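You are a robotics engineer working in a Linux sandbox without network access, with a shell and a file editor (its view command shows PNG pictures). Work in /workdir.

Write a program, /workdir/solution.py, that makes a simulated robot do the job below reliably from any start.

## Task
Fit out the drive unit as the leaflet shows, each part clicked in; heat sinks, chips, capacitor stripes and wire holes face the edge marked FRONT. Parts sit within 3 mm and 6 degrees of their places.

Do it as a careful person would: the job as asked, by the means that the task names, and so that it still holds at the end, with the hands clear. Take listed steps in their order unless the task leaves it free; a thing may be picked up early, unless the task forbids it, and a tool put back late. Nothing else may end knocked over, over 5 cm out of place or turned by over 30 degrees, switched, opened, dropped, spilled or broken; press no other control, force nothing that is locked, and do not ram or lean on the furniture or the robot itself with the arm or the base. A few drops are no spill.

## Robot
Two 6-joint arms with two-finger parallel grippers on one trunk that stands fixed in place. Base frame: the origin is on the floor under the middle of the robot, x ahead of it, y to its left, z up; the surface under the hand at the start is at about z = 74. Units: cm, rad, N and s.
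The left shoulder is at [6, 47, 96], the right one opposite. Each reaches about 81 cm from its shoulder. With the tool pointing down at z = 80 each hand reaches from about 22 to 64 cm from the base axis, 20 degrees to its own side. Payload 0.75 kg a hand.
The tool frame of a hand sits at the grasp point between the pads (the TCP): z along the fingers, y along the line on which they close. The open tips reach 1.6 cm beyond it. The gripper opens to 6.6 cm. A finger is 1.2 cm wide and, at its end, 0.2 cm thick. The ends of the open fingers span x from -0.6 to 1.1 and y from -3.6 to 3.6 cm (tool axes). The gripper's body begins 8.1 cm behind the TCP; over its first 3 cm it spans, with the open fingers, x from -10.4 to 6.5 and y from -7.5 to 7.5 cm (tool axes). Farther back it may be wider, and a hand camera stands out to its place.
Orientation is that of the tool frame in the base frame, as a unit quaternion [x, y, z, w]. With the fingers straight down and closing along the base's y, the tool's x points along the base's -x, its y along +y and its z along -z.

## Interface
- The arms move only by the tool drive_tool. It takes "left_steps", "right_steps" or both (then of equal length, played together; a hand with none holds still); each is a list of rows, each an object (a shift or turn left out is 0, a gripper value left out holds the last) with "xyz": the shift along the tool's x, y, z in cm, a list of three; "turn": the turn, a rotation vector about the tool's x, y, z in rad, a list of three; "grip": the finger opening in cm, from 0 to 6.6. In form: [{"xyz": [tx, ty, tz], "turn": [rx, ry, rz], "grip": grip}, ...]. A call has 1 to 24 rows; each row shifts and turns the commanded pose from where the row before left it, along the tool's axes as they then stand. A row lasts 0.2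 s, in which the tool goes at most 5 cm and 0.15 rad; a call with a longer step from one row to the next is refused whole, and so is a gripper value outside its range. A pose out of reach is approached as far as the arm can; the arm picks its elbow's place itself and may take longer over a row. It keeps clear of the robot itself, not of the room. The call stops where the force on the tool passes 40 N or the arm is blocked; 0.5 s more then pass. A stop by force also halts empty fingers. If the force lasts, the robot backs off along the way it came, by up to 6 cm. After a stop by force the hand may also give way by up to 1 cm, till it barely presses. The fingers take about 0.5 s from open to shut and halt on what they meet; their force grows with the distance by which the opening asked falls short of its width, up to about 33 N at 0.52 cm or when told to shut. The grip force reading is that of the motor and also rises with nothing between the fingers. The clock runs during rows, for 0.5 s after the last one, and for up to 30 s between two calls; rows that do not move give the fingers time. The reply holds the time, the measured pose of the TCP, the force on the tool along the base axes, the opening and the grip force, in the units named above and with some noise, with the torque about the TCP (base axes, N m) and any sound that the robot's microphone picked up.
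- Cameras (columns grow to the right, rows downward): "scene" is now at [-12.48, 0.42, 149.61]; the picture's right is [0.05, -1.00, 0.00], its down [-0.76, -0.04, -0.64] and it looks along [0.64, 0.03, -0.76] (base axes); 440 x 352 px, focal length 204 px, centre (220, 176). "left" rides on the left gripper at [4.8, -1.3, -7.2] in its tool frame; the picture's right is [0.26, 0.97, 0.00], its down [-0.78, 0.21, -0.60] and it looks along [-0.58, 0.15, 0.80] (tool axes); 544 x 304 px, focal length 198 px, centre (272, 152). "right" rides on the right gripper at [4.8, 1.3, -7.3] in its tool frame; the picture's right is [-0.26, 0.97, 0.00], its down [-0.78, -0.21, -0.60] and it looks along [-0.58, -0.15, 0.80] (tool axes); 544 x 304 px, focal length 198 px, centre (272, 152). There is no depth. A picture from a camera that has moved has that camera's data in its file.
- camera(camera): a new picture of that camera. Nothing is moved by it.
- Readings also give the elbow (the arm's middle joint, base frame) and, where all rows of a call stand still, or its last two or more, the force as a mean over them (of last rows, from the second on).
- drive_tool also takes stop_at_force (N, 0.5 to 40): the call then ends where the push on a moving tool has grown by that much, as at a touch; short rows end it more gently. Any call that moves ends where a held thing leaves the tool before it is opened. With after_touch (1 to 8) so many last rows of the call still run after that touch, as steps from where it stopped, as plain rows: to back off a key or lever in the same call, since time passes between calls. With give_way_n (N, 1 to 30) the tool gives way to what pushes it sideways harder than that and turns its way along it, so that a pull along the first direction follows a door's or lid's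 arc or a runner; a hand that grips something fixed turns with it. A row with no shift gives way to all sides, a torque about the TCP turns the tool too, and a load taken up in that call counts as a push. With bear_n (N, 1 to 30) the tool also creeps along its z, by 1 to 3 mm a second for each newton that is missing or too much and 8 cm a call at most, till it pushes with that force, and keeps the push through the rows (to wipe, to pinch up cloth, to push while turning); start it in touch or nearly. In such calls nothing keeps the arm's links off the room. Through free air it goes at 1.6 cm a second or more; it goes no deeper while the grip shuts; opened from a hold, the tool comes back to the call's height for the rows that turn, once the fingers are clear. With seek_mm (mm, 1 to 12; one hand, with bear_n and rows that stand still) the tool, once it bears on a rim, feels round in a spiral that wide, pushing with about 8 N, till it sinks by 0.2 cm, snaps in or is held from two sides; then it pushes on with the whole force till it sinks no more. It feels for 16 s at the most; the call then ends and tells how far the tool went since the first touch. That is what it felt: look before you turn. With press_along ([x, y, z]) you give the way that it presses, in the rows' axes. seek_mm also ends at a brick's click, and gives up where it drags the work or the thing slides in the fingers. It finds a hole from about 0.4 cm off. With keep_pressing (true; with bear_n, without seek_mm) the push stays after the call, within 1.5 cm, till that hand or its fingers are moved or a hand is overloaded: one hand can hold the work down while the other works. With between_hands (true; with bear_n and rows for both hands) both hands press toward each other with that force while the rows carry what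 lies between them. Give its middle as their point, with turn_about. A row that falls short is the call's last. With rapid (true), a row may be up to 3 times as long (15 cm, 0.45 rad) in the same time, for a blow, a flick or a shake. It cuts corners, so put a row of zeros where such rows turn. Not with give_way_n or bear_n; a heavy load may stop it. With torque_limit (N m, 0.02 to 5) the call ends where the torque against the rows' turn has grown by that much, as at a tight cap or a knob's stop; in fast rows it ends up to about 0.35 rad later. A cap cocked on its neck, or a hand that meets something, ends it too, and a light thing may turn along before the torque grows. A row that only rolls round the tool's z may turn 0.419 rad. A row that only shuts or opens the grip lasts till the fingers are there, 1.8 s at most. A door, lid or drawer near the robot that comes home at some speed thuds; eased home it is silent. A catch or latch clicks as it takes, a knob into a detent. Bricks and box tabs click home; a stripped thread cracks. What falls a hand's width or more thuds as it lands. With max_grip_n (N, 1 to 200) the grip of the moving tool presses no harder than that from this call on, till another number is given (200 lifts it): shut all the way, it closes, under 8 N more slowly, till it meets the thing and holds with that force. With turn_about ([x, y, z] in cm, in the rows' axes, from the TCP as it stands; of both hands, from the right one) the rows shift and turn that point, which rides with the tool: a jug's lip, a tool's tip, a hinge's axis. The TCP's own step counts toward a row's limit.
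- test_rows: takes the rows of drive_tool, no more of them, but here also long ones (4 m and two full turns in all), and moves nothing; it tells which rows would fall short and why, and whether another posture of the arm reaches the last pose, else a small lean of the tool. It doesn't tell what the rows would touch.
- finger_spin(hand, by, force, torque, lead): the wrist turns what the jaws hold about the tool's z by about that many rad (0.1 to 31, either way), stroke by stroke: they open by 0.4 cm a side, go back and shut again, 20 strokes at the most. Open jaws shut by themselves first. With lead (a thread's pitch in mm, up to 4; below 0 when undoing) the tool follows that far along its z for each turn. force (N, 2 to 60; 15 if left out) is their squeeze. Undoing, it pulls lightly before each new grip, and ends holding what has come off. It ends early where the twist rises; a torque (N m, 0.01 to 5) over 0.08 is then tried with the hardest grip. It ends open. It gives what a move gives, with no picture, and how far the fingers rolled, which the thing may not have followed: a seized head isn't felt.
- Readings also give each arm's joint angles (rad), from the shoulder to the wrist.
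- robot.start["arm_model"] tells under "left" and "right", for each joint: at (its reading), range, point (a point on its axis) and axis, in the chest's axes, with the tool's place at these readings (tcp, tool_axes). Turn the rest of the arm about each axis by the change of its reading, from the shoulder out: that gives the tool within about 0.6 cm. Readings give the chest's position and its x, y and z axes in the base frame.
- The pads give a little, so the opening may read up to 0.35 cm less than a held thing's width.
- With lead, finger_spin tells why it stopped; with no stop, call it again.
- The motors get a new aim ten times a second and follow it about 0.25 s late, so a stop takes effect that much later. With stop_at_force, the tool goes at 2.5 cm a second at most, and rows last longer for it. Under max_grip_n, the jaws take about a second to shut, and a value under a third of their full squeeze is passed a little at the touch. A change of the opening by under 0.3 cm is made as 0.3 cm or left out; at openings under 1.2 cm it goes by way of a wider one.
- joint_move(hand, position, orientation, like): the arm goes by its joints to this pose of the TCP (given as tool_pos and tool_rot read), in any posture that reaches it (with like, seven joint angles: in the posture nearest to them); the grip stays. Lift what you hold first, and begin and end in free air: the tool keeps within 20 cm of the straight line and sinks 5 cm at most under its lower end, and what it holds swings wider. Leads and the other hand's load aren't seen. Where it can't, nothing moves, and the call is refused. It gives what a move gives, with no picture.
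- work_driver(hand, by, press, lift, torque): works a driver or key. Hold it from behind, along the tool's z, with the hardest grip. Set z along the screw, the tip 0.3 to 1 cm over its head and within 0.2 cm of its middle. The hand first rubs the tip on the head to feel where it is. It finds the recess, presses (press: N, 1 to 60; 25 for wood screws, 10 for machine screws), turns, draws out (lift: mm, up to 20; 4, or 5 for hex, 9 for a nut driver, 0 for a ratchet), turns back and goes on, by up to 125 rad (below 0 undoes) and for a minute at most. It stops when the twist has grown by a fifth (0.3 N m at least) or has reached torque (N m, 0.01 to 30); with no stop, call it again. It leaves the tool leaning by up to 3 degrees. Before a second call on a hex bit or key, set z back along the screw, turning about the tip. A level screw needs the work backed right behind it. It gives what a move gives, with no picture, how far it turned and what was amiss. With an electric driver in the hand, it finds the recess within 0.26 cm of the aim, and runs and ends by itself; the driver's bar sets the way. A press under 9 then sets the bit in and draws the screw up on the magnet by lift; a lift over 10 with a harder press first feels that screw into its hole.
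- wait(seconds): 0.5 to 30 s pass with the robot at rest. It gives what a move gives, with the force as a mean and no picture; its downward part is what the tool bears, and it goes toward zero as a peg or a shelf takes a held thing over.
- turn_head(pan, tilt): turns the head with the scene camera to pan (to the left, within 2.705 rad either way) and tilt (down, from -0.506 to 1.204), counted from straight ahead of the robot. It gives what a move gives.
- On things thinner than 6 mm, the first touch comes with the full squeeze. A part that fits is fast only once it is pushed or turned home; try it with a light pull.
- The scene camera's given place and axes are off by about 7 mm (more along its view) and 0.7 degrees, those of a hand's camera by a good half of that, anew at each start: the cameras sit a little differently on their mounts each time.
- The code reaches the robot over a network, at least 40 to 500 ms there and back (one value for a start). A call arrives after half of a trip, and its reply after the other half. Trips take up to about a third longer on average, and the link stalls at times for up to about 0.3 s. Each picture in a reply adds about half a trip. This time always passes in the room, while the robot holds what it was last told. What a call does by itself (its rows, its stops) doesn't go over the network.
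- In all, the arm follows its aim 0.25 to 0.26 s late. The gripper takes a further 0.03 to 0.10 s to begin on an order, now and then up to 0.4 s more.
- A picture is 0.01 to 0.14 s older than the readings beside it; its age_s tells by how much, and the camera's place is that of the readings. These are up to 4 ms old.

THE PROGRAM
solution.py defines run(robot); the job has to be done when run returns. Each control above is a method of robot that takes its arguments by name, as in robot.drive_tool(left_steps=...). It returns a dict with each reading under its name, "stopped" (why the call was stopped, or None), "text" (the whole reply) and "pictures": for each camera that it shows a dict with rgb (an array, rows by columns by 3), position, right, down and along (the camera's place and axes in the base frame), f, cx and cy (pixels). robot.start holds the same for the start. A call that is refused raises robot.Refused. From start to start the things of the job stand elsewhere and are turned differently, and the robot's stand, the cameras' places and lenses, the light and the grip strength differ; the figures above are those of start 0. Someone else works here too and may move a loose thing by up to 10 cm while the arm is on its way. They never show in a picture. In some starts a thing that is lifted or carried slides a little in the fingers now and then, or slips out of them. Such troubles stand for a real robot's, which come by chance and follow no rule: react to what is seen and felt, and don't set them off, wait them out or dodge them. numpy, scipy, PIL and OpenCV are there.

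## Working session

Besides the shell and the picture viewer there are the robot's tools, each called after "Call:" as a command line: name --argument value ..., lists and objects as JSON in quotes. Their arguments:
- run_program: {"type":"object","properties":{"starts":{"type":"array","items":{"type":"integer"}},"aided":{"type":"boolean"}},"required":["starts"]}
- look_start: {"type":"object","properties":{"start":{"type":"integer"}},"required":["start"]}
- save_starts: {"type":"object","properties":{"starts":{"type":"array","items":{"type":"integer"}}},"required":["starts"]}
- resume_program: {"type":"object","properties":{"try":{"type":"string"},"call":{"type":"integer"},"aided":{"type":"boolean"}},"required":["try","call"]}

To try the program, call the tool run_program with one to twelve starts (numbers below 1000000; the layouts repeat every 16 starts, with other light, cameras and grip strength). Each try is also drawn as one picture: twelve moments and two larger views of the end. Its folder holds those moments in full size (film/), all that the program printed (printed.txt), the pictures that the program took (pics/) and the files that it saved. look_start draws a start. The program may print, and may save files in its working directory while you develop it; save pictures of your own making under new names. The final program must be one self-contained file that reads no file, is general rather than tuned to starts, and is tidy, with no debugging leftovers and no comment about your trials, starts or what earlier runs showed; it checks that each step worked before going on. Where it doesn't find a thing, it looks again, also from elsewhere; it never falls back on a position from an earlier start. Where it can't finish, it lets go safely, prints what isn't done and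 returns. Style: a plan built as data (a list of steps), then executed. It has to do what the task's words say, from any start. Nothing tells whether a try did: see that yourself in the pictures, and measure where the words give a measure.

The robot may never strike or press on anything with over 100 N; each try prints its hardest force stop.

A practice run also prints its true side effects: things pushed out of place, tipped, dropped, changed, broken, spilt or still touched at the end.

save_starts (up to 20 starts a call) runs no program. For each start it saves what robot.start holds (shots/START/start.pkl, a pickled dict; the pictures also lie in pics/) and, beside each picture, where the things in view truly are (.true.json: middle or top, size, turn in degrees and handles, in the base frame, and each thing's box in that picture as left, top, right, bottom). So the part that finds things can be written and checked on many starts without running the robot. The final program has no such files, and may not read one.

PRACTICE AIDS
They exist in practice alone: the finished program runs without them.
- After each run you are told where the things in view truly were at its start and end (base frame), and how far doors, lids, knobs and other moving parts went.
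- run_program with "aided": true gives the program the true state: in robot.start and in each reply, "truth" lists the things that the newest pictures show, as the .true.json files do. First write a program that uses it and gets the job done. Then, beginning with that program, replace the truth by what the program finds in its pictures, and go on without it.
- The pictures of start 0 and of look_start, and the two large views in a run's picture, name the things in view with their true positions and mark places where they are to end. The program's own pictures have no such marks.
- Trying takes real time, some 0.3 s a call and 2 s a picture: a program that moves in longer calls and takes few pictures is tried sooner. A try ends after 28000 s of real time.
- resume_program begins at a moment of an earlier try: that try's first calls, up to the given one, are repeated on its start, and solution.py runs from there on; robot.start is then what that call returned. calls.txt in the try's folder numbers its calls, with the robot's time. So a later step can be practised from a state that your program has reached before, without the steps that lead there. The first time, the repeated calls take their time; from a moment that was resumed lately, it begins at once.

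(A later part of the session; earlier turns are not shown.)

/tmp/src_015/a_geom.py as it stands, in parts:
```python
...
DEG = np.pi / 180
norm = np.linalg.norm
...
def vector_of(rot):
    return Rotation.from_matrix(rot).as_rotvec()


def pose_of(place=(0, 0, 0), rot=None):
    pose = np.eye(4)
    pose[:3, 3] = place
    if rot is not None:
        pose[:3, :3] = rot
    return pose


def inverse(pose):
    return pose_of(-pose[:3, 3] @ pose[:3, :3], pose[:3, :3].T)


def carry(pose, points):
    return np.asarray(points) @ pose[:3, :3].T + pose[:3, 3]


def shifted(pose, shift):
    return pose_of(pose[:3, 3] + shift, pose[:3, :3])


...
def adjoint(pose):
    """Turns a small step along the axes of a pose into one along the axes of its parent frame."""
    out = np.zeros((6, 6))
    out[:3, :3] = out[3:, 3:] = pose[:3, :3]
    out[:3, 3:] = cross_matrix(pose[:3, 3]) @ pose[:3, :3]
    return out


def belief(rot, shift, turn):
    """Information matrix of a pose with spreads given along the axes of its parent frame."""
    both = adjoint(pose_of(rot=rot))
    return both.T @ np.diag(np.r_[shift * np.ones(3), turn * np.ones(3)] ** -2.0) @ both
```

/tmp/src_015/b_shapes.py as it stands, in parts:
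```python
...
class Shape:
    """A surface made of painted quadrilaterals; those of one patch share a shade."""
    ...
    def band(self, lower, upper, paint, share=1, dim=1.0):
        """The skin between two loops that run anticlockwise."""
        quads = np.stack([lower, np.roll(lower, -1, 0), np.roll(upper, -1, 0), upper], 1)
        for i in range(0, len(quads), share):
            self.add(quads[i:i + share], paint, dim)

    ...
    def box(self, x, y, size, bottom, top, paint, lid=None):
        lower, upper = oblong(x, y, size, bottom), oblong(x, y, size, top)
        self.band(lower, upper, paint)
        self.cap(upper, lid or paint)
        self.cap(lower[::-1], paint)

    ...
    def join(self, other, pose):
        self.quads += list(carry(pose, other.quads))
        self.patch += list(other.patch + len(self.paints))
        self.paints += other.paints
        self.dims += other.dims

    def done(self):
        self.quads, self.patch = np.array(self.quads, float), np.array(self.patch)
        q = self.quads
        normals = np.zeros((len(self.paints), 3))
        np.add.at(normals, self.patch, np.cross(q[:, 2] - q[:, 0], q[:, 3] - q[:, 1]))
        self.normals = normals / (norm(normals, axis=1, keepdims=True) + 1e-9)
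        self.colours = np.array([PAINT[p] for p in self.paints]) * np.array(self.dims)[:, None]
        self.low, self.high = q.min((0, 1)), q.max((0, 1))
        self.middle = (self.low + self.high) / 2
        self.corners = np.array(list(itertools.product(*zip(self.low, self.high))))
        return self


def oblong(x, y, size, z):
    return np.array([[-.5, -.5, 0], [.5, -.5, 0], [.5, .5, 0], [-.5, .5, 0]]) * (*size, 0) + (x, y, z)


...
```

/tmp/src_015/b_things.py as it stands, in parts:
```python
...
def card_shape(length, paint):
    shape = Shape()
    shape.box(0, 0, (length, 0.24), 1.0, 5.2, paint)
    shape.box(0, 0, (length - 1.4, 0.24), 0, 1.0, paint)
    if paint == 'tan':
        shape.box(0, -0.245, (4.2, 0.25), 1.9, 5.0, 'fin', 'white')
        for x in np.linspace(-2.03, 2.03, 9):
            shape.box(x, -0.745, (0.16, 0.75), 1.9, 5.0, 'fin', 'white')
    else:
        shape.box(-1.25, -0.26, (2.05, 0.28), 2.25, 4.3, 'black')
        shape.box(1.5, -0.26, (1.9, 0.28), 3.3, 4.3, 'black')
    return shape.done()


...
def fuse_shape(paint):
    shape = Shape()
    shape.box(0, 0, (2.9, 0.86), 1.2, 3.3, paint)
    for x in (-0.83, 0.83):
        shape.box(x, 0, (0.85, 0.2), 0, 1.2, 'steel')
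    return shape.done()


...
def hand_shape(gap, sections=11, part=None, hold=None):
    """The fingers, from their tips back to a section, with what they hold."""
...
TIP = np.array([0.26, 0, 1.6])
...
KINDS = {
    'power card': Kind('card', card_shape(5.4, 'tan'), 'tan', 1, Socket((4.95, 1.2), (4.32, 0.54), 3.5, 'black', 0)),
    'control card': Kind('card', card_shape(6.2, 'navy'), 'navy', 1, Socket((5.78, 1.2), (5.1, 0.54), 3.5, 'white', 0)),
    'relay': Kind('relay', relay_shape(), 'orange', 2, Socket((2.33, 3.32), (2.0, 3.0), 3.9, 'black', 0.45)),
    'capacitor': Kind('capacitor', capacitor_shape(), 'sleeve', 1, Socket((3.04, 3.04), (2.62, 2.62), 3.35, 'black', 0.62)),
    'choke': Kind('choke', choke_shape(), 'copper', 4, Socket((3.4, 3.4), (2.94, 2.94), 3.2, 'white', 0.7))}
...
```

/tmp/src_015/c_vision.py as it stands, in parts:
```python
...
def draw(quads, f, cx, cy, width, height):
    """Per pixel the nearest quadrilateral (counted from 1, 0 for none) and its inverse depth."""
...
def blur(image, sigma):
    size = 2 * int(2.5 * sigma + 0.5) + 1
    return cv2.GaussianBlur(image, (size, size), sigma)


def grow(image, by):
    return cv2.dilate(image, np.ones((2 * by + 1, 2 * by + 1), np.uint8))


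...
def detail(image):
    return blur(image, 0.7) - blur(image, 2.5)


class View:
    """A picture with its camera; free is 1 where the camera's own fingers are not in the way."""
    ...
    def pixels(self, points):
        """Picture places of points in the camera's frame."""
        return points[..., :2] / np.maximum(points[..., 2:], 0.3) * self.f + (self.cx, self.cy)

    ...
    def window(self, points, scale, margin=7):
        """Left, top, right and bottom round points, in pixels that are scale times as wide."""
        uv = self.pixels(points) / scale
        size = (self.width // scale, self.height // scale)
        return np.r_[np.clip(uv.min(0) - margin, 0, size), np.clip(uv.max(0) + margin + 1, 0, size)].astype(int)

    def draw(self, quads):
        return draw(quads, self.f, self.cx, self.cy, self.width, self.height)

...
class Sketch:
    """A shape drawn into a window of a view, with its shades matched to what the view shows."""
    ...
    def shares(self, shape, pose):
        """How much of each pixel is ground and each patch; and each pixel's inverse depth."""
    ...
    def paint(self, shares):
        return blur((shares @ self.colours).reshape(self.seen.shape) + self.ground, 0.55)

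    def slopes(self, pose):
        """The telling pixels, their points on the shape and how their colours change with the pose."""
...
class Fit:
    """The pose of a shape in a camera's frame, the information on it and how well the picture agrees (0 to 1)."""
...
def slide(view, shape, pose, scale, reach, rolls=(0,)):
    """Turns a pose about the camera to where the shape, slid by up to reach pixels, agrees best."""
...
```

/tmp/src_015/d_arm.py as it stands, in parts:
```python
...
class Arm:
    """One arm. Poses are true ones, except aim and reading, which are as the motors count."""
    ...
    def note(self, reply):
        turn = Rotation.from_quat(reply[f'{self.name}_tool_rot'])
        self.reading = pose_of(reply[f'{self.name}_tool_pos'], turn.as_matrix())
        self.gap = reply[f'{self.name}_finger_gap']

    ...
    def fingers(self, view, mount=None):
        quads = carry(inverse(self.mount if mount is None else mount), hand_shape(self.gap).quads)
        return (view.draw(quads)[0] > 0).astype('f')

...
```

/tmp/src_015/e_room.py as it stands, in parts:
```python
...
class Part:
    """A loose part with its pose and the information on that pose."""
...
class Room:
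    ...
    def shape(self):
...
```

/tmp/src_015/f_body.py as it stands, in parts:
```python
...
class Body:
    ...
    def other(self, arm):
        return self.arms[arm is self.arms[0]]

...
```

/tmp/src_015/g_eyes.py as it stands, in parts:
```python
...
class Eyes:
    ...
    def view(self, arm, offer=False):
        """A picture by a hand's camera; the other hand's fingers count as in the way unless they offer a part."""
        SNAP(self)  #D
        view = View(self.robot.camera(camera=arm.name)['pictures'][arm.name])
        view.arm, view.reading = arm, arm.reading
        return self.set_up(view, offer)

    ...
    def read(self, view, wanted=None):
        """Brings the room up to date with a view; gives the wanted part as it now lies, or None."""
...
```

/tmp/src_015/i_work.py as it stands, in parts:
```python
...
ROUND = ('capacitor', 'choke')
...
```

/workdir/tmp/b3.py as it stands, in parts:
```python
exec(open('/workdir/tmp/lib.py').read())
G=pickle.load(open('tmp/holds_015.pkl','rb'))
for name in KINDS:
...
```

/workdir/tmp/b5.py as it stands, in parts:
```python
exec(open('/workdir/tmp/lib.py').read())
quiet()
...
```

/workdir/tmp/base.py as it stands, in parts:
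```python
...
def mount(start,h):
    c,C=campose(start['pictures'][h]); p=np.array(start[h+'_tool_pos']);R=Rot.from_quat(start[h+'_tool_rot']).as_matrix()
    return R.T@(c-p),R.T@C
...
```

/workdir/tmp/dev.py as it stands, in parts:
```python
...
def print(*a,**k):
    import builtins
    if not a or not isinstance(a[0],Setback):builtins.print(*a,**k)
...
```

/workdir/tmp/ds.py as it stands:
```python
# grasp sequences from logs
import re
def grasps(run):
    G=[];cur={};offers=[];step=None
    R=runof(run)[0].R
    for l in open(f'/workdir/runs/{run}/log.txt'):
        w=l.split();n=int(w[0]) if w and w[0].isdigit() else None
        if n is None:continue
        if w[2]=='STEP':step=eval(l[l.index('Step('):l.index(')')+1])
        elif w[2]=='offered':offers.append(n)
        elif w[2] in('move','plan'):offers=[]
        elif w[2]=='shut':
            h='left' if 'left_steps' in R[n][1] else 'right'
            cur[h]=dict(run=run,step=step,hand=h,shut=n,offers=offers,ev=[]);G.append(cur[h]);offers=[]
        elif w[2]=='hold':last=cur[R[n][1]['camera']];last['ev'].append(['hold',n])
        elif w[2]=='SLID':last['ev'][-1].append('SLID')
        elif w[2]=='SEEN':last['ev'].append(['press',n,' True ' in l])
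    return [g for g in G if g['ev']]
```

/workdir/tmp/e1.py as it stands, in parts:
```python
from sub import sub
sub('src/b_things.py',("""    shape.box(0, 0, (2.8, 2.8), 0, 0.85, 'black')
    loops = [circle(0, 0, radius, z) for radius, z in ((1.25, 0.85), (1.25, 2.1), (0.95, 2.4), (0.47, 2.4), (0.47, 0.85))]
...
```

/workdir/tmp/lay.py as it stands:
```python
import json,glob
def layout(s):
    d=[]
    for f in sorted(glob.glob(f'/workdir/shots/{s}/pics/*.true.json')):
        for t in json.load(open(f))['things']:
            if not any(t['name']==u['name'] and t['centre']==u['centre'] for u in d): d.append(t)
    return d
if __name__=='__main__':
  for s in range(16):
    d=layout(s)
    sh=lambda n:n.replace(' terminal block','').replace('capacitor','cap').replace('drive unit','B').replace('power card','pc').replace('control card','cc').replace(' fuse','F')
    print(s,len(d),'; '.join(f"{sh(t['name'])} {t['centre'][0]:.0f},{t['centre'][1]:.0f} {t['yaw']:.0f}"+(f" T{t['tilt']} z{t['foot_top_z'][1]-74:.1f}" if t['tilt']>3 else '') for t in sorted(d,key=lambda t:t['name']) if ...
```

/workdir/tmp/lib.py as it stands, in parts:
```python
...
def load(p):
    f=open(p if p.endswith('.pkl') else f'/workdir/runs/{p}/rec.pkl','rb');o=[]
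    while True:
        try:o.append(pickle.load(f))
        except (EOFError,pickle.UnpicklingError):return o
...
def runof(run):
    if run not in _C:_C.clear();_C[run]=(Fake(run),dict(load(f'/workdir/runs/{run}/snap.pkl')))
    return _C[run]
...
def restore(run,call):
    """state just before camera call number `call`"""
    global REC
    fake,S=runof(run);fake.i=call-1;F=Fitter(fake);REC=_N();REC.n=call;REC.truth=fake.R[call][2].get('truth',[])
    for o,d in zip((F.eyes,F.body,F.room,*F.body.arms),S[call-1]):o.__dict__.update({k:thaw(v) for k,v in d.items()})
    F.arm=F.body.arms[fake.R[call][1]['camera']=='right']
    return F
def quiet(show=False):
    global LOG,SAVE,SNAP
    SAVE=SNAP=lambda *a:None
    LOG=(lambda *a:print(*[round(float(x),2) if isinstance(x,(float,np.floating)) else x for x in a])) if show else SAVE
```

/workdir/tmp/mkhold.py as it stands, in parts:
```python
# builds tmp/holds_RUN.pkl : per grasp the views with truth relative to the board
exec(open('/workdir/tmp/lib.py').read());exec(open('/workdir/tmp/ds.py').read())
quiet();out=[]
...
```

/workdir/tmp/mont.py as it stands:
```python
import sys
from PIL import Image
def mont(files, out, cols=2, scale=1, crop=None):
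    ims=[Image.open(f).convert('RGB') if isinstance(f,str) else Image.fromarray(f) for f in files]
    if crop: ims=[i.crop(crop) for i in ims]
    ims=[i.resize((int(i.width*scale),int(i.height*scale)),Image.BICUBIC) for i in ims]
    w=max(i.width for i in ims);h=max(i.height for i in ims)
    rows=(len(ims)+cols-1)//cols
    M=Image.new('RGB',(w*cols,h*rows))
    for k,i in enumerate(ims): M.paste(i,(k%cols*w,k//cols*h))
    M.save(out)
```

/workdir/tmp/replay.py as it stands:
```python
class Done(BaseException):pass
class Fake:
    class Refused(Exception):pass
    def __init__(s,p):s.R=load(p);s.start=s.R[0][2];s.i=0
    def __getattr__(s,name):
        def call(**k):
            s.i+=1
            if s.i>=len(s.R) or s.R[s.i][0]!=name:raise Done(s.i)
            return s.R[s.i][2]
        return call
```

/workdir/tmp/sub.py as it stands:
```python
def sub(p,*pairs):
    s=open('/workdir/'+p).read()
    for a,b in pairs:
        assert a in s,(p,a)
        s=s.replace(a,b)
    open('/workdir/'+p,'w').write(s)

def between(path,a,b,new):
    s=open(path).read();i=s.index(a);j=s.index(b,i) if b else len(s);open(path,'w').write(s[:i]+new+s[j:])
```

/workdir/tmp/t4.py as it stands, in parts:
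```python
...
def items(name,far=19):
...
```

View /workdir/tmp/a.png

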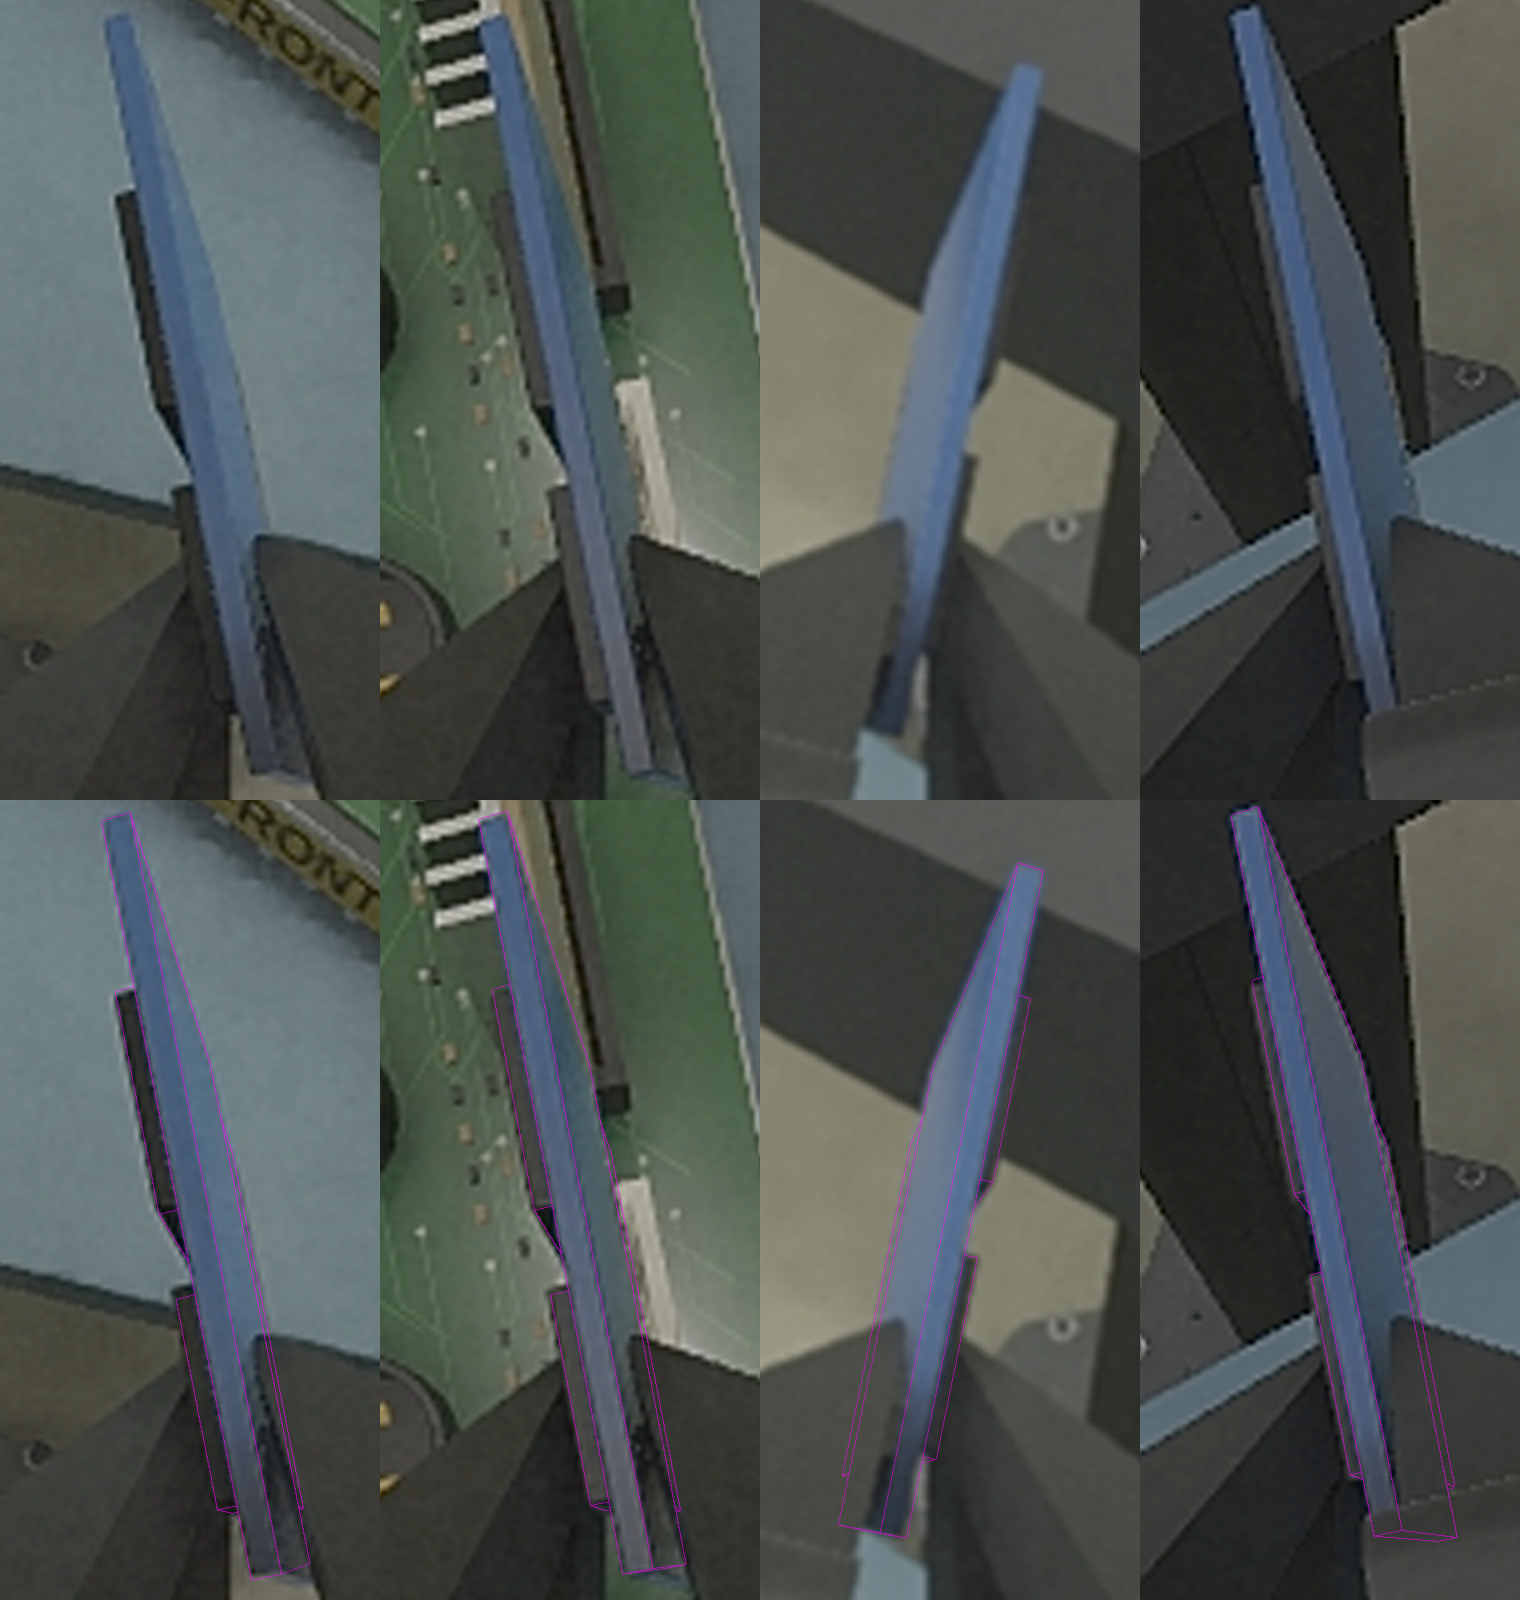

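```bash
cd /workdir && cat > tmp/mkview.py <<'E'
# adds pictures and arm data to holds_RUN.pkl
exec(open('/workdir/tmp/lib.py').read())
quiet();G=pickle.load(open(f'tmp/holds_{sys.argv[1]}.pkl','rb'))
for g in G:
    for v in g['views']:
        F=restore(g['run'],v['n']);a=F.arm;w=F.eyes.view(a)
        v.update(pic=runof(g['run'])[0].R[v['n']][2]['pictures'][a.name],gap=a.gap,mount=a.mount,pose=a.pose)
    g['off']=[]
    for n in g['offers']:
        F=restore(g['run'],n);a=F.arm;o=F.body.other(a);R=runof(g['run'])[0].R
        g['off'].append(dict(n=n,pic=R[n][2]['pictures'][a.name],gap=a.gap,mount=a.mount,pose=a.pose,ogap=o.gap,opose=o.pose,ohold=o.hold))
        a.note(R[g['shut']][2]);g['shutpose']=a.pose
    g['start']={k:x for k,x in runof(g['run'])[0].R[0][2].items() if k.startswith(('left_','right_'))}
pickle.dump(G,open(f'tmp/holds_{sys.argv[1]}.pkl','wb'))
E
python3 tmp/mkview.py 015; ls -la tmp/holds_015.pkl
cat > tmp/hl.py <<'E'
exec(open('/workdir/tmp/lib.py').read())
quiet()
def mkarm(g,v):
    a=Arm(g['hand'],g['start']);a.gap=v['gap'];a.mount=v['mount'];a.part=Part(g['step'][0],None,None);return a
def mkview(a,v,mode):
    w=View(v['pic']);w.pose=v['pose']@a.mount
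    if mode==0:w.free=1-grow(a.fingers(w),2)
    else:
        q=hand_shape(a.gap).quads;q=q[(q[:,:,1].mean(1)*a.mount[1,3]>0)&(a.gap<2.6)]
        if len(q):w.free=1-grow((w.draw(carry(inverse(a.mount),q))[0]>0).astype('f'),mode-1)
    return w
def prior_of(hold,kind,s):
    about=adjoint(pose_of(0.5*Z-TIP)@hold);back=np.linalg.inv(about)
    C=back@np.diag(np.array(s)**2)@back.T
    if kind.sort in ROUND:C[5,5]+=(s[0]*.3)**2
    return np.linalg.inv(C)
def report(E):
    for k in E:
        e=np.array(E[k]);print('%-12s'%k,len(e),'mean',e.mean(0),'rms',np.sqrt((e**2).mean(0)),'max',np.abs(e).max(0))
def err(v,hold,shape):
    d=v['centre']-carry(hold,shape.middle);up=v['up'];x=np.cross(Y,up);x/=norm(x)
    sight=carry(hold,shape.middle)-v['mount'][:3,3]
    return [d@x,d[1],d@up,d@sight/norm(sight),v['tilt']-np.arccos(up@hold[:3,2])/DEG]
def sortname(n):return n if 'card' in n else KINDS[n].sort
E
cat > tmp/b6.py <<'E'
exec(open('/workdir/tmp/hl.py').read())
G=pickle.load(open('tmp/holds_015.pkl','rb'))
# accuracy of a single moderately loose fit, started from the old estimate, on views before successful presses
for mode in (0,1,2):
    E={}
    for g in G:
        for i,v in enumerate(g['views']):
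            if 'centre' not in v or any(x['pressed'] for x in g['views'][:i+1]) or norm(err(v,v['after'],KINDS[g['step'][0]].shape)[:3])>.55:continue
            a=mkarm(g,v);w=mkview(a,v,mode);p=inverse(a.mount)@v['after']
            f=Fit(w,a.part.shape,p,(2,2,1,1,1),prior_of(v['after'],a.part.kind,(.15,.03,.15,.005,.01,.005)))
            E.setdefault(sortname(g['step'][0]),[]).append(err(v,a.mount@f.pose,a.part.shape)+[f.match])
    print('mode',mode);report(E)
E
time python3 tmp/b6.py
```

```text
-rw-r--r-- 1 agent agent 239800388 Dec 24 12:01 tmp/holds_015.pkl
mode 0
power card   34 mean [-0.02 -0.02  0.15 -0.15  0.1   0.83] rms [0.11 0.09 0.18 0.2  0.81 0.83] max [0.27 0.22 0.31 0.33 1.9  0.93]
control card 12 mean [ 0.05 -0.04  0.16 -0.15  0.68  0.69] rms [0.16 0.08 0.23 0.25 1.24 0.69] max [0.32 0.14 0.32 0.37 2.73 0.82]
relay        36 mean [ 0.04  0.02 -0.    0.02  0.    0.74] rms [0.1  0.06 0.09 0.11 0.73 0.74] max [0.23 0.15 0.28 0.35 1.87 0.89]
capacitor    24 mean [-0.05  0.01  0.04 -0.07  0.12  0.77] rms [0.1  0.05 0.07 0.11 0.54 0.77] max [0.22 0.1  0.19 0.21 0.91 0.86]
choke        22 mean [-0.03  0.01  0.04 -0.05  0.16  0.65] rms [0.06 0.06 0.09 0.1  0.7  0.65] max [0.16 0.14 0.2  0.2  1.77 0.72]
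fuse         34 mean [-0.03 -0.01  0.05 -0.06  0.88  0.54] rms [0.09 0.07 0.22 0.23 1.63 0.55] max [0.26 0.18 0.6  0.62 3.94 0.8 ]
block        18 mean [ 0.03  0.02 -0.05  0.05  0.49  0.58] rms [0.06 0.04 0.09 0.1  0.98 0.59] max [0.13 0.1  0.19 0.23 2.61 0.77]
mode 1
power card   34 mean [-0.03 -0.02  0.16 -0.16  0.11  0.83] rms [0.11 0.09 0.18 0.2  0.78 0.83] max [0.27 0.22 0.31 0.32 1.69 0.92]
control card 12 mean [ 0.06 -0.04  0.17 -0.16  0.82  0.67] rms [0.17 0.08 0.24 0.26 1.47 0.68] max [0.31 0.15 0.37 0.36 2.81 0.78]
relay        36 mean [ 0.05  0.02 -0.01  0.03  0.    0.76] rms [0.1  0.06 0.1  0.11 0.69 0.76] max [0.25 0.15 0.34 0.43 1.7  0.85]
capacitor    24 mean [-0.06  0.01  0.05 -0.09  0.17  0.74] rms [0.1  0.05 0.08 0.11 0.52 0.74] max [0.22 0.1  0.23 0.23 0.81 0.82]
choke        22 mean [-0.03  0.01  0.05 -0.06  0.14  0.64] rms [0.06 0.06 0.09 0.1  0.71 0.64] max [0.16 0.14 0.23 0.23 1.83 0.71]
fuse         34 mean [-0.05 -0.    0.12 -0.14  0.87  0.52] rms [0.09 0.06 0.2  0.22 1.61 0.54] max [0.26 0.15 0.42 0.44 3.87 0.83]
block        18 mean [ 0.03  0.02 -0.05  0.06  0.52  0.58] rms [0.06 0.05 0.1  0.11 1.   0.58] max [0.13 0.1  0.19 0.22 2.75 0.75]
mode 2
power card   34 mean [-0.03 -0.02  0.16 -0.16  0.1   0.83] rms [0.11 0.09 0.18 0.2  0.78 0.83] max [0.28 0.22 0.31 0.33 1.66 0.92]
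control card 12 mean [ 0.06 -0.04  0.17 -0.15  0.83  0.67] rms [0.16 0.08 0.23 0.25 1.48 0.68] max [0.32 0.15 0.37 0.36 2.85 0.76]
relay        36 mean [ 0.05  0.02 -0.01  0.04  0.02  0.76] rms [0.1  0.06 0.1  0.12 0.7  0.76] max [0.24 0.15 0.34 0.42 1.67 0.85]
capacitor    24 mean [-0.06  0.01  0.05 -0.09  0.16  0.75] rms [0.09 0.05 0.08 0.11 0.52 0.75] max [0.22 0.1  0.23 0.23 0.83 0.82]
choke        22 mean [-0.03  0.01  0.05 -0.06  0.13  0.64] rms [0.06 0.06 0.09 0.1  0.72 0.64] max [0.16 0.14 0.24 0.23 1.83 0.71]
fuse         34 mean [-0.05 -0.    0.12 -0.13  0.87  0.52] rms [0.09 0.06 0.2  0.22 1.61 0.54] max [0.26 0.15 0.41 0.44 3.89 0.83]
block        18 mean [ 0.03  0.02 -0.05  0.06  0.53  0.57] rms [0.06 0.05 0.1  0.11 1.01 0.58] max [0.13 0.1  0.18 0.21 2.78 0.74]
real	0m17.779s
user	0m17.089s
sys	0m0.680s
```

```bash
cd /workdir && sed -n '/^def bundle/,/^def overlay/p' tmp/models.py | head -60; cat tmp/PP.json | head -c 1800
```

```text
def bundle(items,make,P,keys,scale,prior,d=.04,sig=.3):
    """items: [view,pose,cover]; refines P in place"""
    S=[make(P)]+[make({**P,k:P[k]+d}) for k in keys];n=len(keys);H=np.zeros((n,n));G=np.zeros(n)
    for v,T,cov in items:
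        sk=Sketch(v,S[0],T,scale,v.window(carry(T,S[0].corners),scale),cov)
        vv,uu,pts,sl=sk.slopes(T)
        if len(uu)<50:continue
        col=sk.colours.copy();isg=np.array([1,1]+[p=='pcb' for p in S[0].paints],'f')
        sh0=sk.shares(S[0],T)[0];ispcb=isg.copy();ispcb[:2]=0;isout=isg*0;isout[0]=1
        fl=[spread(sk.seen,(grow(1-(sh0@a).reshape(sk.free.shape),1)<.01)*sk.free) for a in(isout,ispcb)]
        C=np.c_[col,isout,ispcb].astype('f')
        def img(sh):
            a=(sh@C).reshape(*sk.free.shape,5)
            return detail(blur(a[...,:3]+a[...,3:4]*fl[0]+a[...,4:]*fl[1],.55))[vv,uu]
        i0=img(sh0)
        J=np.concatenate([-sl,np.stack([(img(sk.shares(s,T)[0])-i0)/d for s in S[1:]],-1)],-1)
        r=detail(sk.seen)-sk.model;w=np.repeat(.15/(25+cv2.blur((r*r).sum(2),(5,5))[vv,uu]),3)
        J=J.reshape(-1,n+6).astype(float);A=(J*w[:,None]).T@J;b=(J*w[:,None]).T@r[vv,uu].ravel()
        K=A[6:,:6]@np.linalg.inv(A[:6,:6]+prior);H+=A[6:,6:]-K@A[:6,6:];G+=b[6:]-K@b[:6]
    dd=np.linalg.solve(H+np.eye(n)/sig**2,G)*1.4
    for k,x in zip(keys,dd):P[k]=round(float(P[k]+np.clip(x,-.2,.2)),3)
    return dict(zip(keys,np.sqrt(np.diag(np.linalg.inv(H+np.eye(n)/sig**2))).round(3))),np.abs(dd).max()
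{"power card": {"L": 5.4, "t": 0.246, "H": 5.2, "tabl": 4.1, "tabh": 1.491, "sl": 4.215, "s0": 1.936, "s1": 5.019, "sb": 0.252, "sd": 1.011, "ft": 0.158, "gl": 3.6, "g0": 0.05, "g1": 0.9}, "control card": {"L": 6.2, "t": 0.236, "H": 5.2, "tabl": 4.9, "tabh": 0.658, "ax": -1.252, "al": 2.062, "a0": 2.241, "a1": 4.27, "bx": 1.484, "bl": 1.881, "b0": 3.319, "b1": 4.291, "cd": 0.279, "gl": 4.4, "g0": 0.05, "g1": 0.9}, "relay": {"W": 1.801, "D": 2.8, "H": 3.6, "b": 0.567, "px": 0.46, "py": 0.916, "pw": 0.495, "pt": 0.006}, "capacitor": {"R": 1.177, "H": 3.975, "c": 0.095, "r": 0.93, "sw": 0.892, "sd": 1.116, "s0": 0.159, "ti": 0.473, "th": 4.0}, "choke": {"W": 2.8, "b": 0.9, "R": 1.25, "H": 2.4, "c": 0.2, "r": 0.42}, "fuse": {"W": 2.9, "D": 0.823, "H": 3.3, "b": 1.191, "px": 0.833, "pw": 0.857, "pt": 0.21}, "block": {"D": 1.8, "H": 2.568, "p": 0.754, "e": 0.243, "sy": 0.256, "sr": 0.217, "hw": 0.456, "h0": 1.409, "h1": 2.054}}
```

```bash
cd /workdir && cat > tmp/b7.py <<'E'
exec(open('/workdir/tmp/hl.py').read())
G=pickle.load(open('tmp/holds_015.pkl','rb'))
def card(P,name):
    s=Shape();paint=KINDS[name].paint
    s.box(0,0,(P['L'],P['t']),P['sh'],P['H'],paint);s.box(0,0,(P['tl'],P['t']),P['z0'],P['sh'],paint)
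    if paint=='tan':
        s.box(0,-.12-P['sb']/2,(P['sl'],P['sb']),P['s0'],P['s1'],'fin','white')
        for x in np.linspace(-1,1,9)*(P['sl']-P['ft'])/2:s.box(x,-.12-(P['sb']+P['sd'])/2,(P['ft'],P['sd']-P['sb']),P['s0'],P['s1'],'fin','white')
    else:
        for k in 'ab':s.box(P[k+'x'],-.12-P['cd']/2,(P[k+'l'],P['cd']),P[k+'0'],P[k+'1'],'black')
    return s.done()
def fuse(P,name):
    s=Shape();s.box(0,0,(P['W'],P['D']),P['b'],P['H'],KINDS[name].paint)
    for x in(-1,1):s.box(x*P['px'],0,(P['pw'],P['pt']),0,P['b'],'steel')
    return s.done()
M={'power card':(card,dict(L=5.4,t=.24,sh=1,H=5.2,tl=4,z0=0,sb=.25,sl=4.2,s0=1.9,s1=5.,ft=.16,sd=1.)),
'control card':(card,dict(L=6.2,t=.24,sh=1,H=5.2,tl=4.8,z0=0,ax=-1.25,al=2.05,a0=2.25,a1=4.3,bx=1.5,bl=1.9,b0=3.3,b1=4.3,cd=.28)),
'fuse':(fuse,dict(W=2.9,D=.86,b=1.2,H=3.3,px=.83,pw=.85,pt=.2))}
exec(open('/workdir/tmp/ds.py').read())
if not os.path.exists('tmp/picks.pkl'):
    K=[]
    for d in sorted(glob.glob('runs/015_*')):
        run=d[5:];L=open(d+'/log.txt').read().split('\n');S=runof(run)[1]
        for l in L:
            m=re.match(r"(\d+) \d+ +wanted \('([^']*)'",l)
            if m and ('card' in l or 'fuse' in l):
                n=int(m[1]);F=restore(run,n);v=F.eyes.view(F.arm)
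                p=min((p for p in F.room.parts if p.name==m[2]),key=lambda p:norm(v.pixels(carry(inverse(v.pose),p.middle))-(272,110)))
                p=F.eyes.read(v,p)
                if p and p.match>.75:K.append((p.name,{k:x for k,x in v.__dict__.items() if k in('rgb','f','cx','cy','height','width','free')},inverse(v.pose)@shifted(p.pose,-p.sunk*Z),p.sunk,v.pose))
    pickle.dump(K,open('tmp/picks.pkl','wb'))
K=pickle.load(open('tmp/picks.pkl','rb'))
for sort,(make,P) in M.items():
    items=[]
    for g in G:
        n=g['step'][0]
        if sortname(n)!=sort:continue
        for i,v in enumerate(g['views']):
            if any(x['pressed'] for x in g['views'][:i+1]) or 'centre' in v and norm(err(v,v['after'],KINDS[n].shape)[:3])>.55:continue
            a=mkarm(g,v);items.append([n,mkview(a,v,2),inverse(a.mount)@v['after'],prior_of(v['after'],a.part.kind,(.3,.1,.3,.01,.015,.01)),v])
    for n,d,p,sunk,vp in K:
        if sortname(n)==sort:
            w=View.__new__(View);w.__dict__.update(d);items.append([n,w,p,belief(np.eye(3),.5,.015),(vp,sunk)])
    for it in items:it.append(it[2])
    keys=[k for k in P if k!='z0'];n=len(keys)
    for rep in range(4):
        H=np.zeros((n,n));Gr=np.zeros(n);E=[];U=[]
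        for it in items:
            name,v,T,prior,x,T0=it;S=[make(P,name)]+[make({**P,k:P[k]+.04},name) for k in keys]
            f=Fit(v,S[0],T,(1,1),prior,T0);T=it[2]=f.pose
            if f.match<.5:continue
            sk=Sketch(v,S[0],T,1,v.window(carry(T,S[0].corners),1));vv,uu,pts,sl=sk.slopes(T)
            img=lambda s:detail(sk.paint(sk.shares(s,T)[0]))[vv,uu]
            i0=img(S[0]);J=np.concatenate([-sl,np.stack([(img(s)-i0)/.04 for s in S[1:]],-1)],-1)
            r=detail(sk.seen)-sk.model;w=np.repeat(.05/(25+cv2.blur((r*r).sum(2),(5,5))[vv,uu]),3)
            J=J.reshape(-1,n+6).astype(float);A=(J*w[:,None]).T@J;b=(J*w[:,None]).T@r[vv,uu].ravel()
            A[:6,:6]+=prior;mid=KINDS[name].shape.middle;sight=carry(T,mid);u=sight/norm(sight)@T[:3,:3];j=np.r_[u,np.cross(mid,u)];e=None
            if isinstance(x,tuple):e=(x[1]-carry(x[0]@T,mid)[2]+carry(x[0]@T0,mid)[2])/(x[0][2,:3]@sight/norm(sight));U.append(e);s=.3
            elif 'centre' in x:e=err(x,x['mount']@T,KINDS[name].shape)[3]+.03;E.append(e);s=.12
            if e is not None:A[:6,:6]+=np.outer(j,j)/s**2;b[:6]+=j*e/s**2
            Kk=A[6:,:6]@np.linalg.inv(A[:6,:6]);H+=A[6:,6:]-Kk@A[:6,6:];Gr+=b[6:]-Kk@b[:6]
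        print(sort,len(E),np.round([np.mean(E),np.std(E)],2),len(U),np.round([np.median(U),np.std(U)],2),P)
        for k,x in zip(keys,np.linalg.solve(H+np.eye(n)/.2**2,Gr)*1.3):P[k]=round(float(P[k]+np.clip(x,-.15,.15)),3)
E
time python3 tmp/b7.py
```

```text
Traceback (most recent call last):
  File "/workdir/tmp/b7.py", line 50, in <module>
    f=Fit(v,S[0],T,(1,1),prior,T0);T=it[2]=f.pose
  File "/workdir/src/c_vision.py", line 177, in __init__
    self.sketch = Sketch(view, shape, self.pose, scale, window, 6.0 if scale == 1 else 20.0)
                  ~~~~~~^^^^^^^^^^^^^^^^^^^^^^^^^^^^^^^^^^^^^^^^^^^^^^^^^^^^^^^^^^^^^^^^^^^^
  File "/workdir/src/c_vision.py", line 122, in __init__
    up = shape.normals @ (view.pose[2, :3] @ pose[:3, :3])
                          ^^^^^^^^^
AttributeError: 'View' object has no attribute 'pose'

real	0m33.031s
user	0m32.459s
sys	0m0.469s
```

```bash
cd /workdir && sed -i 's/w.__dict__.update(d);items/w.__dict__.update(d);w.pose=vp;items/' tmp/b7.py && time python3 tmp/b7.py | tr -d "'" 
```

```text
power card 34 [-0.11  0.12] 22 [-0.12  0.25] {L: 5.4, t: 0.24, sh: 1, H: 5.2, tl: 4, z0: 0, sb: 0.25, sl: 4.2, s0: 1.9, s1: 5.0, ft: 0.16, sd: 1.0}
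power card 34 [-0.11  0.12] 22 [-0.11  0.25] {L: 5.413, t: 0.236, sh: 1.012, H: 5.199, tl: 3.99, z0: 0, sb: 0.255, sl: 4.199, s0: 1.907, s1: 4.999, ft: 0.168, sd: 1.001}
power card 34 [-0.11  0.12] 22 [-0.11  0.25] {L: 5.424, t: 0.234, sh: 1.022, H: 5.197, tl: 3.975, z0: 0, sb: 0.257, sl: 4.2, s0: 1.914, s1: 4.997, ft: 0.172, sd: 1.003}
power card 34 [-0.11  0.12] 22 [-0.12  0.25] {L: 5.434, t: 0.233, sh: 1.032, H: 5.195, tl: 3.961, z0: 0, sb: 0.259, sl: 4.203, s0: 1.92, s1: 4.995, ft: 0.174, sd: 1.004}
control card 12 [-0.11  0.2 ] 15 [-0.04  0.28] {L: 6.2, t: 0.24, sh: 1, H: 5.2, tl: 4.8, z0: 0, ax: -1.25, al: 2.05, a0: 2.25, a1: 4.3, bx: 1.5, bl: 1.9, b0: 3.3, b1: 4.3, cd: 0.28}
control card 12 [-0.1   0.22] 15 [-0.05  0.27] {L: 6.205, t: 0.239, sh: 1.021, H: 5.198, tl: 4.799, z0: 0, ax: -1.244, al: 2.035, a0: 2.246, a1: 4.321, bx: 1.498, bl: 1.887, b0: 3.347, b1: 4.293, cd: 0.277}
control card 12 [-0.1   0.24] 15 [-0.04  0.25] {L: 6.209, t: 0.238, sh: 1.043, H: 5.194, tl: 4.794, z0: 0, ax: -1.235, al: 2.015, a0: 2.242, a1: 4.338, bx: 1.496, bl: 1.874, b0: 3.39, b1: 4.288, cd: 0.274}
control card 12 [-0.1   0.25] 15 [-0.05  0.24] {L: 6.213, t: 0.237, sh: 1.056, H: 5.19, tl: 4.785, z0: 0, ax: -1.224, al: 1.991, a0: 2.239, a1: 4.35, bx: 1.495, bl: 1.859, b0: 3.406, b1: 4.288, cd: 0.272}
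fuse 22 [-0.14  0.15] 22 [-0.41  0.32] {W: 2.9, D: 0.86, b: 1.2, H: 3.3, px: 0.83, pw: 0.85, pt: 0.2}
fuse 21 [-0.15  0.14] 22 [-0.4   0.31] {W: 2.899, D: 0.865, b: 1.208, H: 3.301, px: 0.826, pw: 0.86, pt: 0.182}
fuse 21 [-0.16  0.14] 22 [-0.4   0.32] {W: 2.898, D: 0.868, b: 1.215, H: 3.303, px: 0.823, pw: 0.868, pt: 0.167}
fuse 21 [-0.16  0.14] 22 [-0.4   0.31] {W: 2.897, D: 0.87, b: 1.221, H: 3.305, px: 0.821, pw: 0.874, pt: 0.153}
real	0m48.630s
user	0m48.059s
sys	0m0.301s
```

```bash
cd /workdir && PYTHONPATH=tmp python3 - <<'E'
from sub import *
sub('src/b_shapes.py',("""    def done(self):
        self.quads, self.patch = np.array(self.quads, float), np.array(self.patch)
        q = self.quads
""","""    def done(self, bevel=0.0):
        \"\"\"Bevelled edges make a thing look smaller by that share.\"\"\"
        q = np.array(self.quads, float)
        q -= bevel * (q - (q.min((0, 1)) + q.max((0, 1))) / 2)
        self.quads, self.patch = q, np.array(self.patch)
"""))
sub('src/b_things.py',("""4.3, 'black')
    return shape.done()
""","""4.3, 'black')
    return shape.done(0.012)
"""),("""0, 1.2, 'steel')
    return shape.done()
""","""0, 1.2, 'steel')
    return shape.done(0.02)
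"""))
E
cat > tmp/b8.py <<'E'
exec(open('/workdir/tmp/hl.py').read())
G=pickle.load(open('tmp/holds_015.pkl','rb'))
def labelled(paint):
    s=Shape();s.box(0,0,(2.9,.86),1.2,3.3,paint)
    for x in(-.83,.83):s.box(x,0,(.85,.2),0,1.2,'steel')
    for x in(-.26,.26):s.band(oblong(x,0,(.42,.62),3.31),oblong(x,0,(.18,.42),3.31),'hole' if paint=='yellow' else 'white',4)
    return s.done(.02)
E={}
for g in G:
    if len(g['off'])<2:continue
    name=g['step'][0];ref=g['views'][0]['after'].copy();sh=KINDS[name].shape
    t=[v for v in g['views'][:3] if 'centre' in v and not v['pressed']]
    if t:ref[:3,3]+=t[0]['centre']-carry(ref,sh.middle)
    out=[]
    for mode in range(4):
        part=Part(name,None,None)
        if mode==3 and 'fuse' in name:part.shape=labelled(KINDS[name].paint)
        o=g['off'][0];pose=o['opose']@o['ohold'];ms=[]
        for o,spread in zip(g['off'],(.6,.3)):
            a=mkarm(g,o);w=mkview(a,o,0);exp=inverse(w.pose)@pose;prior=belief(np.eye(3),spread,.015*spread)
            if mode==0:ms.append(0);continue
            c=Shape();c.join(hand_shape(o['ogap'],3,part,o['ohold']),inverse(o['ohold']));c.done()
            s=c if mode==1 else part.shape
            f=max((Fit(w,s,st,(2,2,2,1,1,1),prior,exp) for st in (exp,slide(w,c,exp,2,50*spread)[1],slide(w,part.shape,exp,2,50*spread)[1])),key=Fit.evidence)
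            pose=w.pose@f.pose;ms.append(f.match)
        h=inverse(g['shutpose'])@pose;p=carry(inverse(ref),TIP-.5*Z);d=carry(h,p)-(TIP-.5*Z);sw=vector_of(h[:3,:3]@ref[:3,:3].T)[1]/DEG
        out.append('%5.2f %5.2f %4.1f m%.2f %.2f'%(d[0],d[2],sw,*ms));E.setdefault(str((mode,'fuse' in name)),[]).append([d[0],d[2],sw,min(ms)])
    print(g['run'][9:],g['shut'],name[:7],'T' if t else ' ',' | '.join(out))
report(E)
E
time python3 tmp/b8.py
```

```text
Traceback (most recent call last):
  File "/workdir/tmp/b8.py", line 24, in <module>
    f=max((Fit(w,s,st,(2,2,2,1,1,1),prior,exp) for st in (exp,slide(w,c,exp,2,50*spread)[1],slide(w,part.shape,exp,2,50*spread)[1])),key=Fit.evidence)
                                                              ~~~~~^^^^^^^^^^^^^^^^^^^^^
  File "/workdir/src/c_vision.py", line 222, in slide
    sketch = Sketch(view, shape, rolled, scale, window, np.inf)
  File "/workdir/src/c_vision.py", line 121, in __init__
    self.ground += area[..., None] * spread(self.seen, (grow(1 - area, 1) < 0.01) * self.free)
                                     ~~~~~~^^^^^^^^^^^^^^^^^^^^^^^^^^^^^^^^^^^^^^^^^^^^^^^^^^^
TypeError: 'float' object is not callable

real	0m0.634s
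user	0m0.489s
sys	0m0.138s
```

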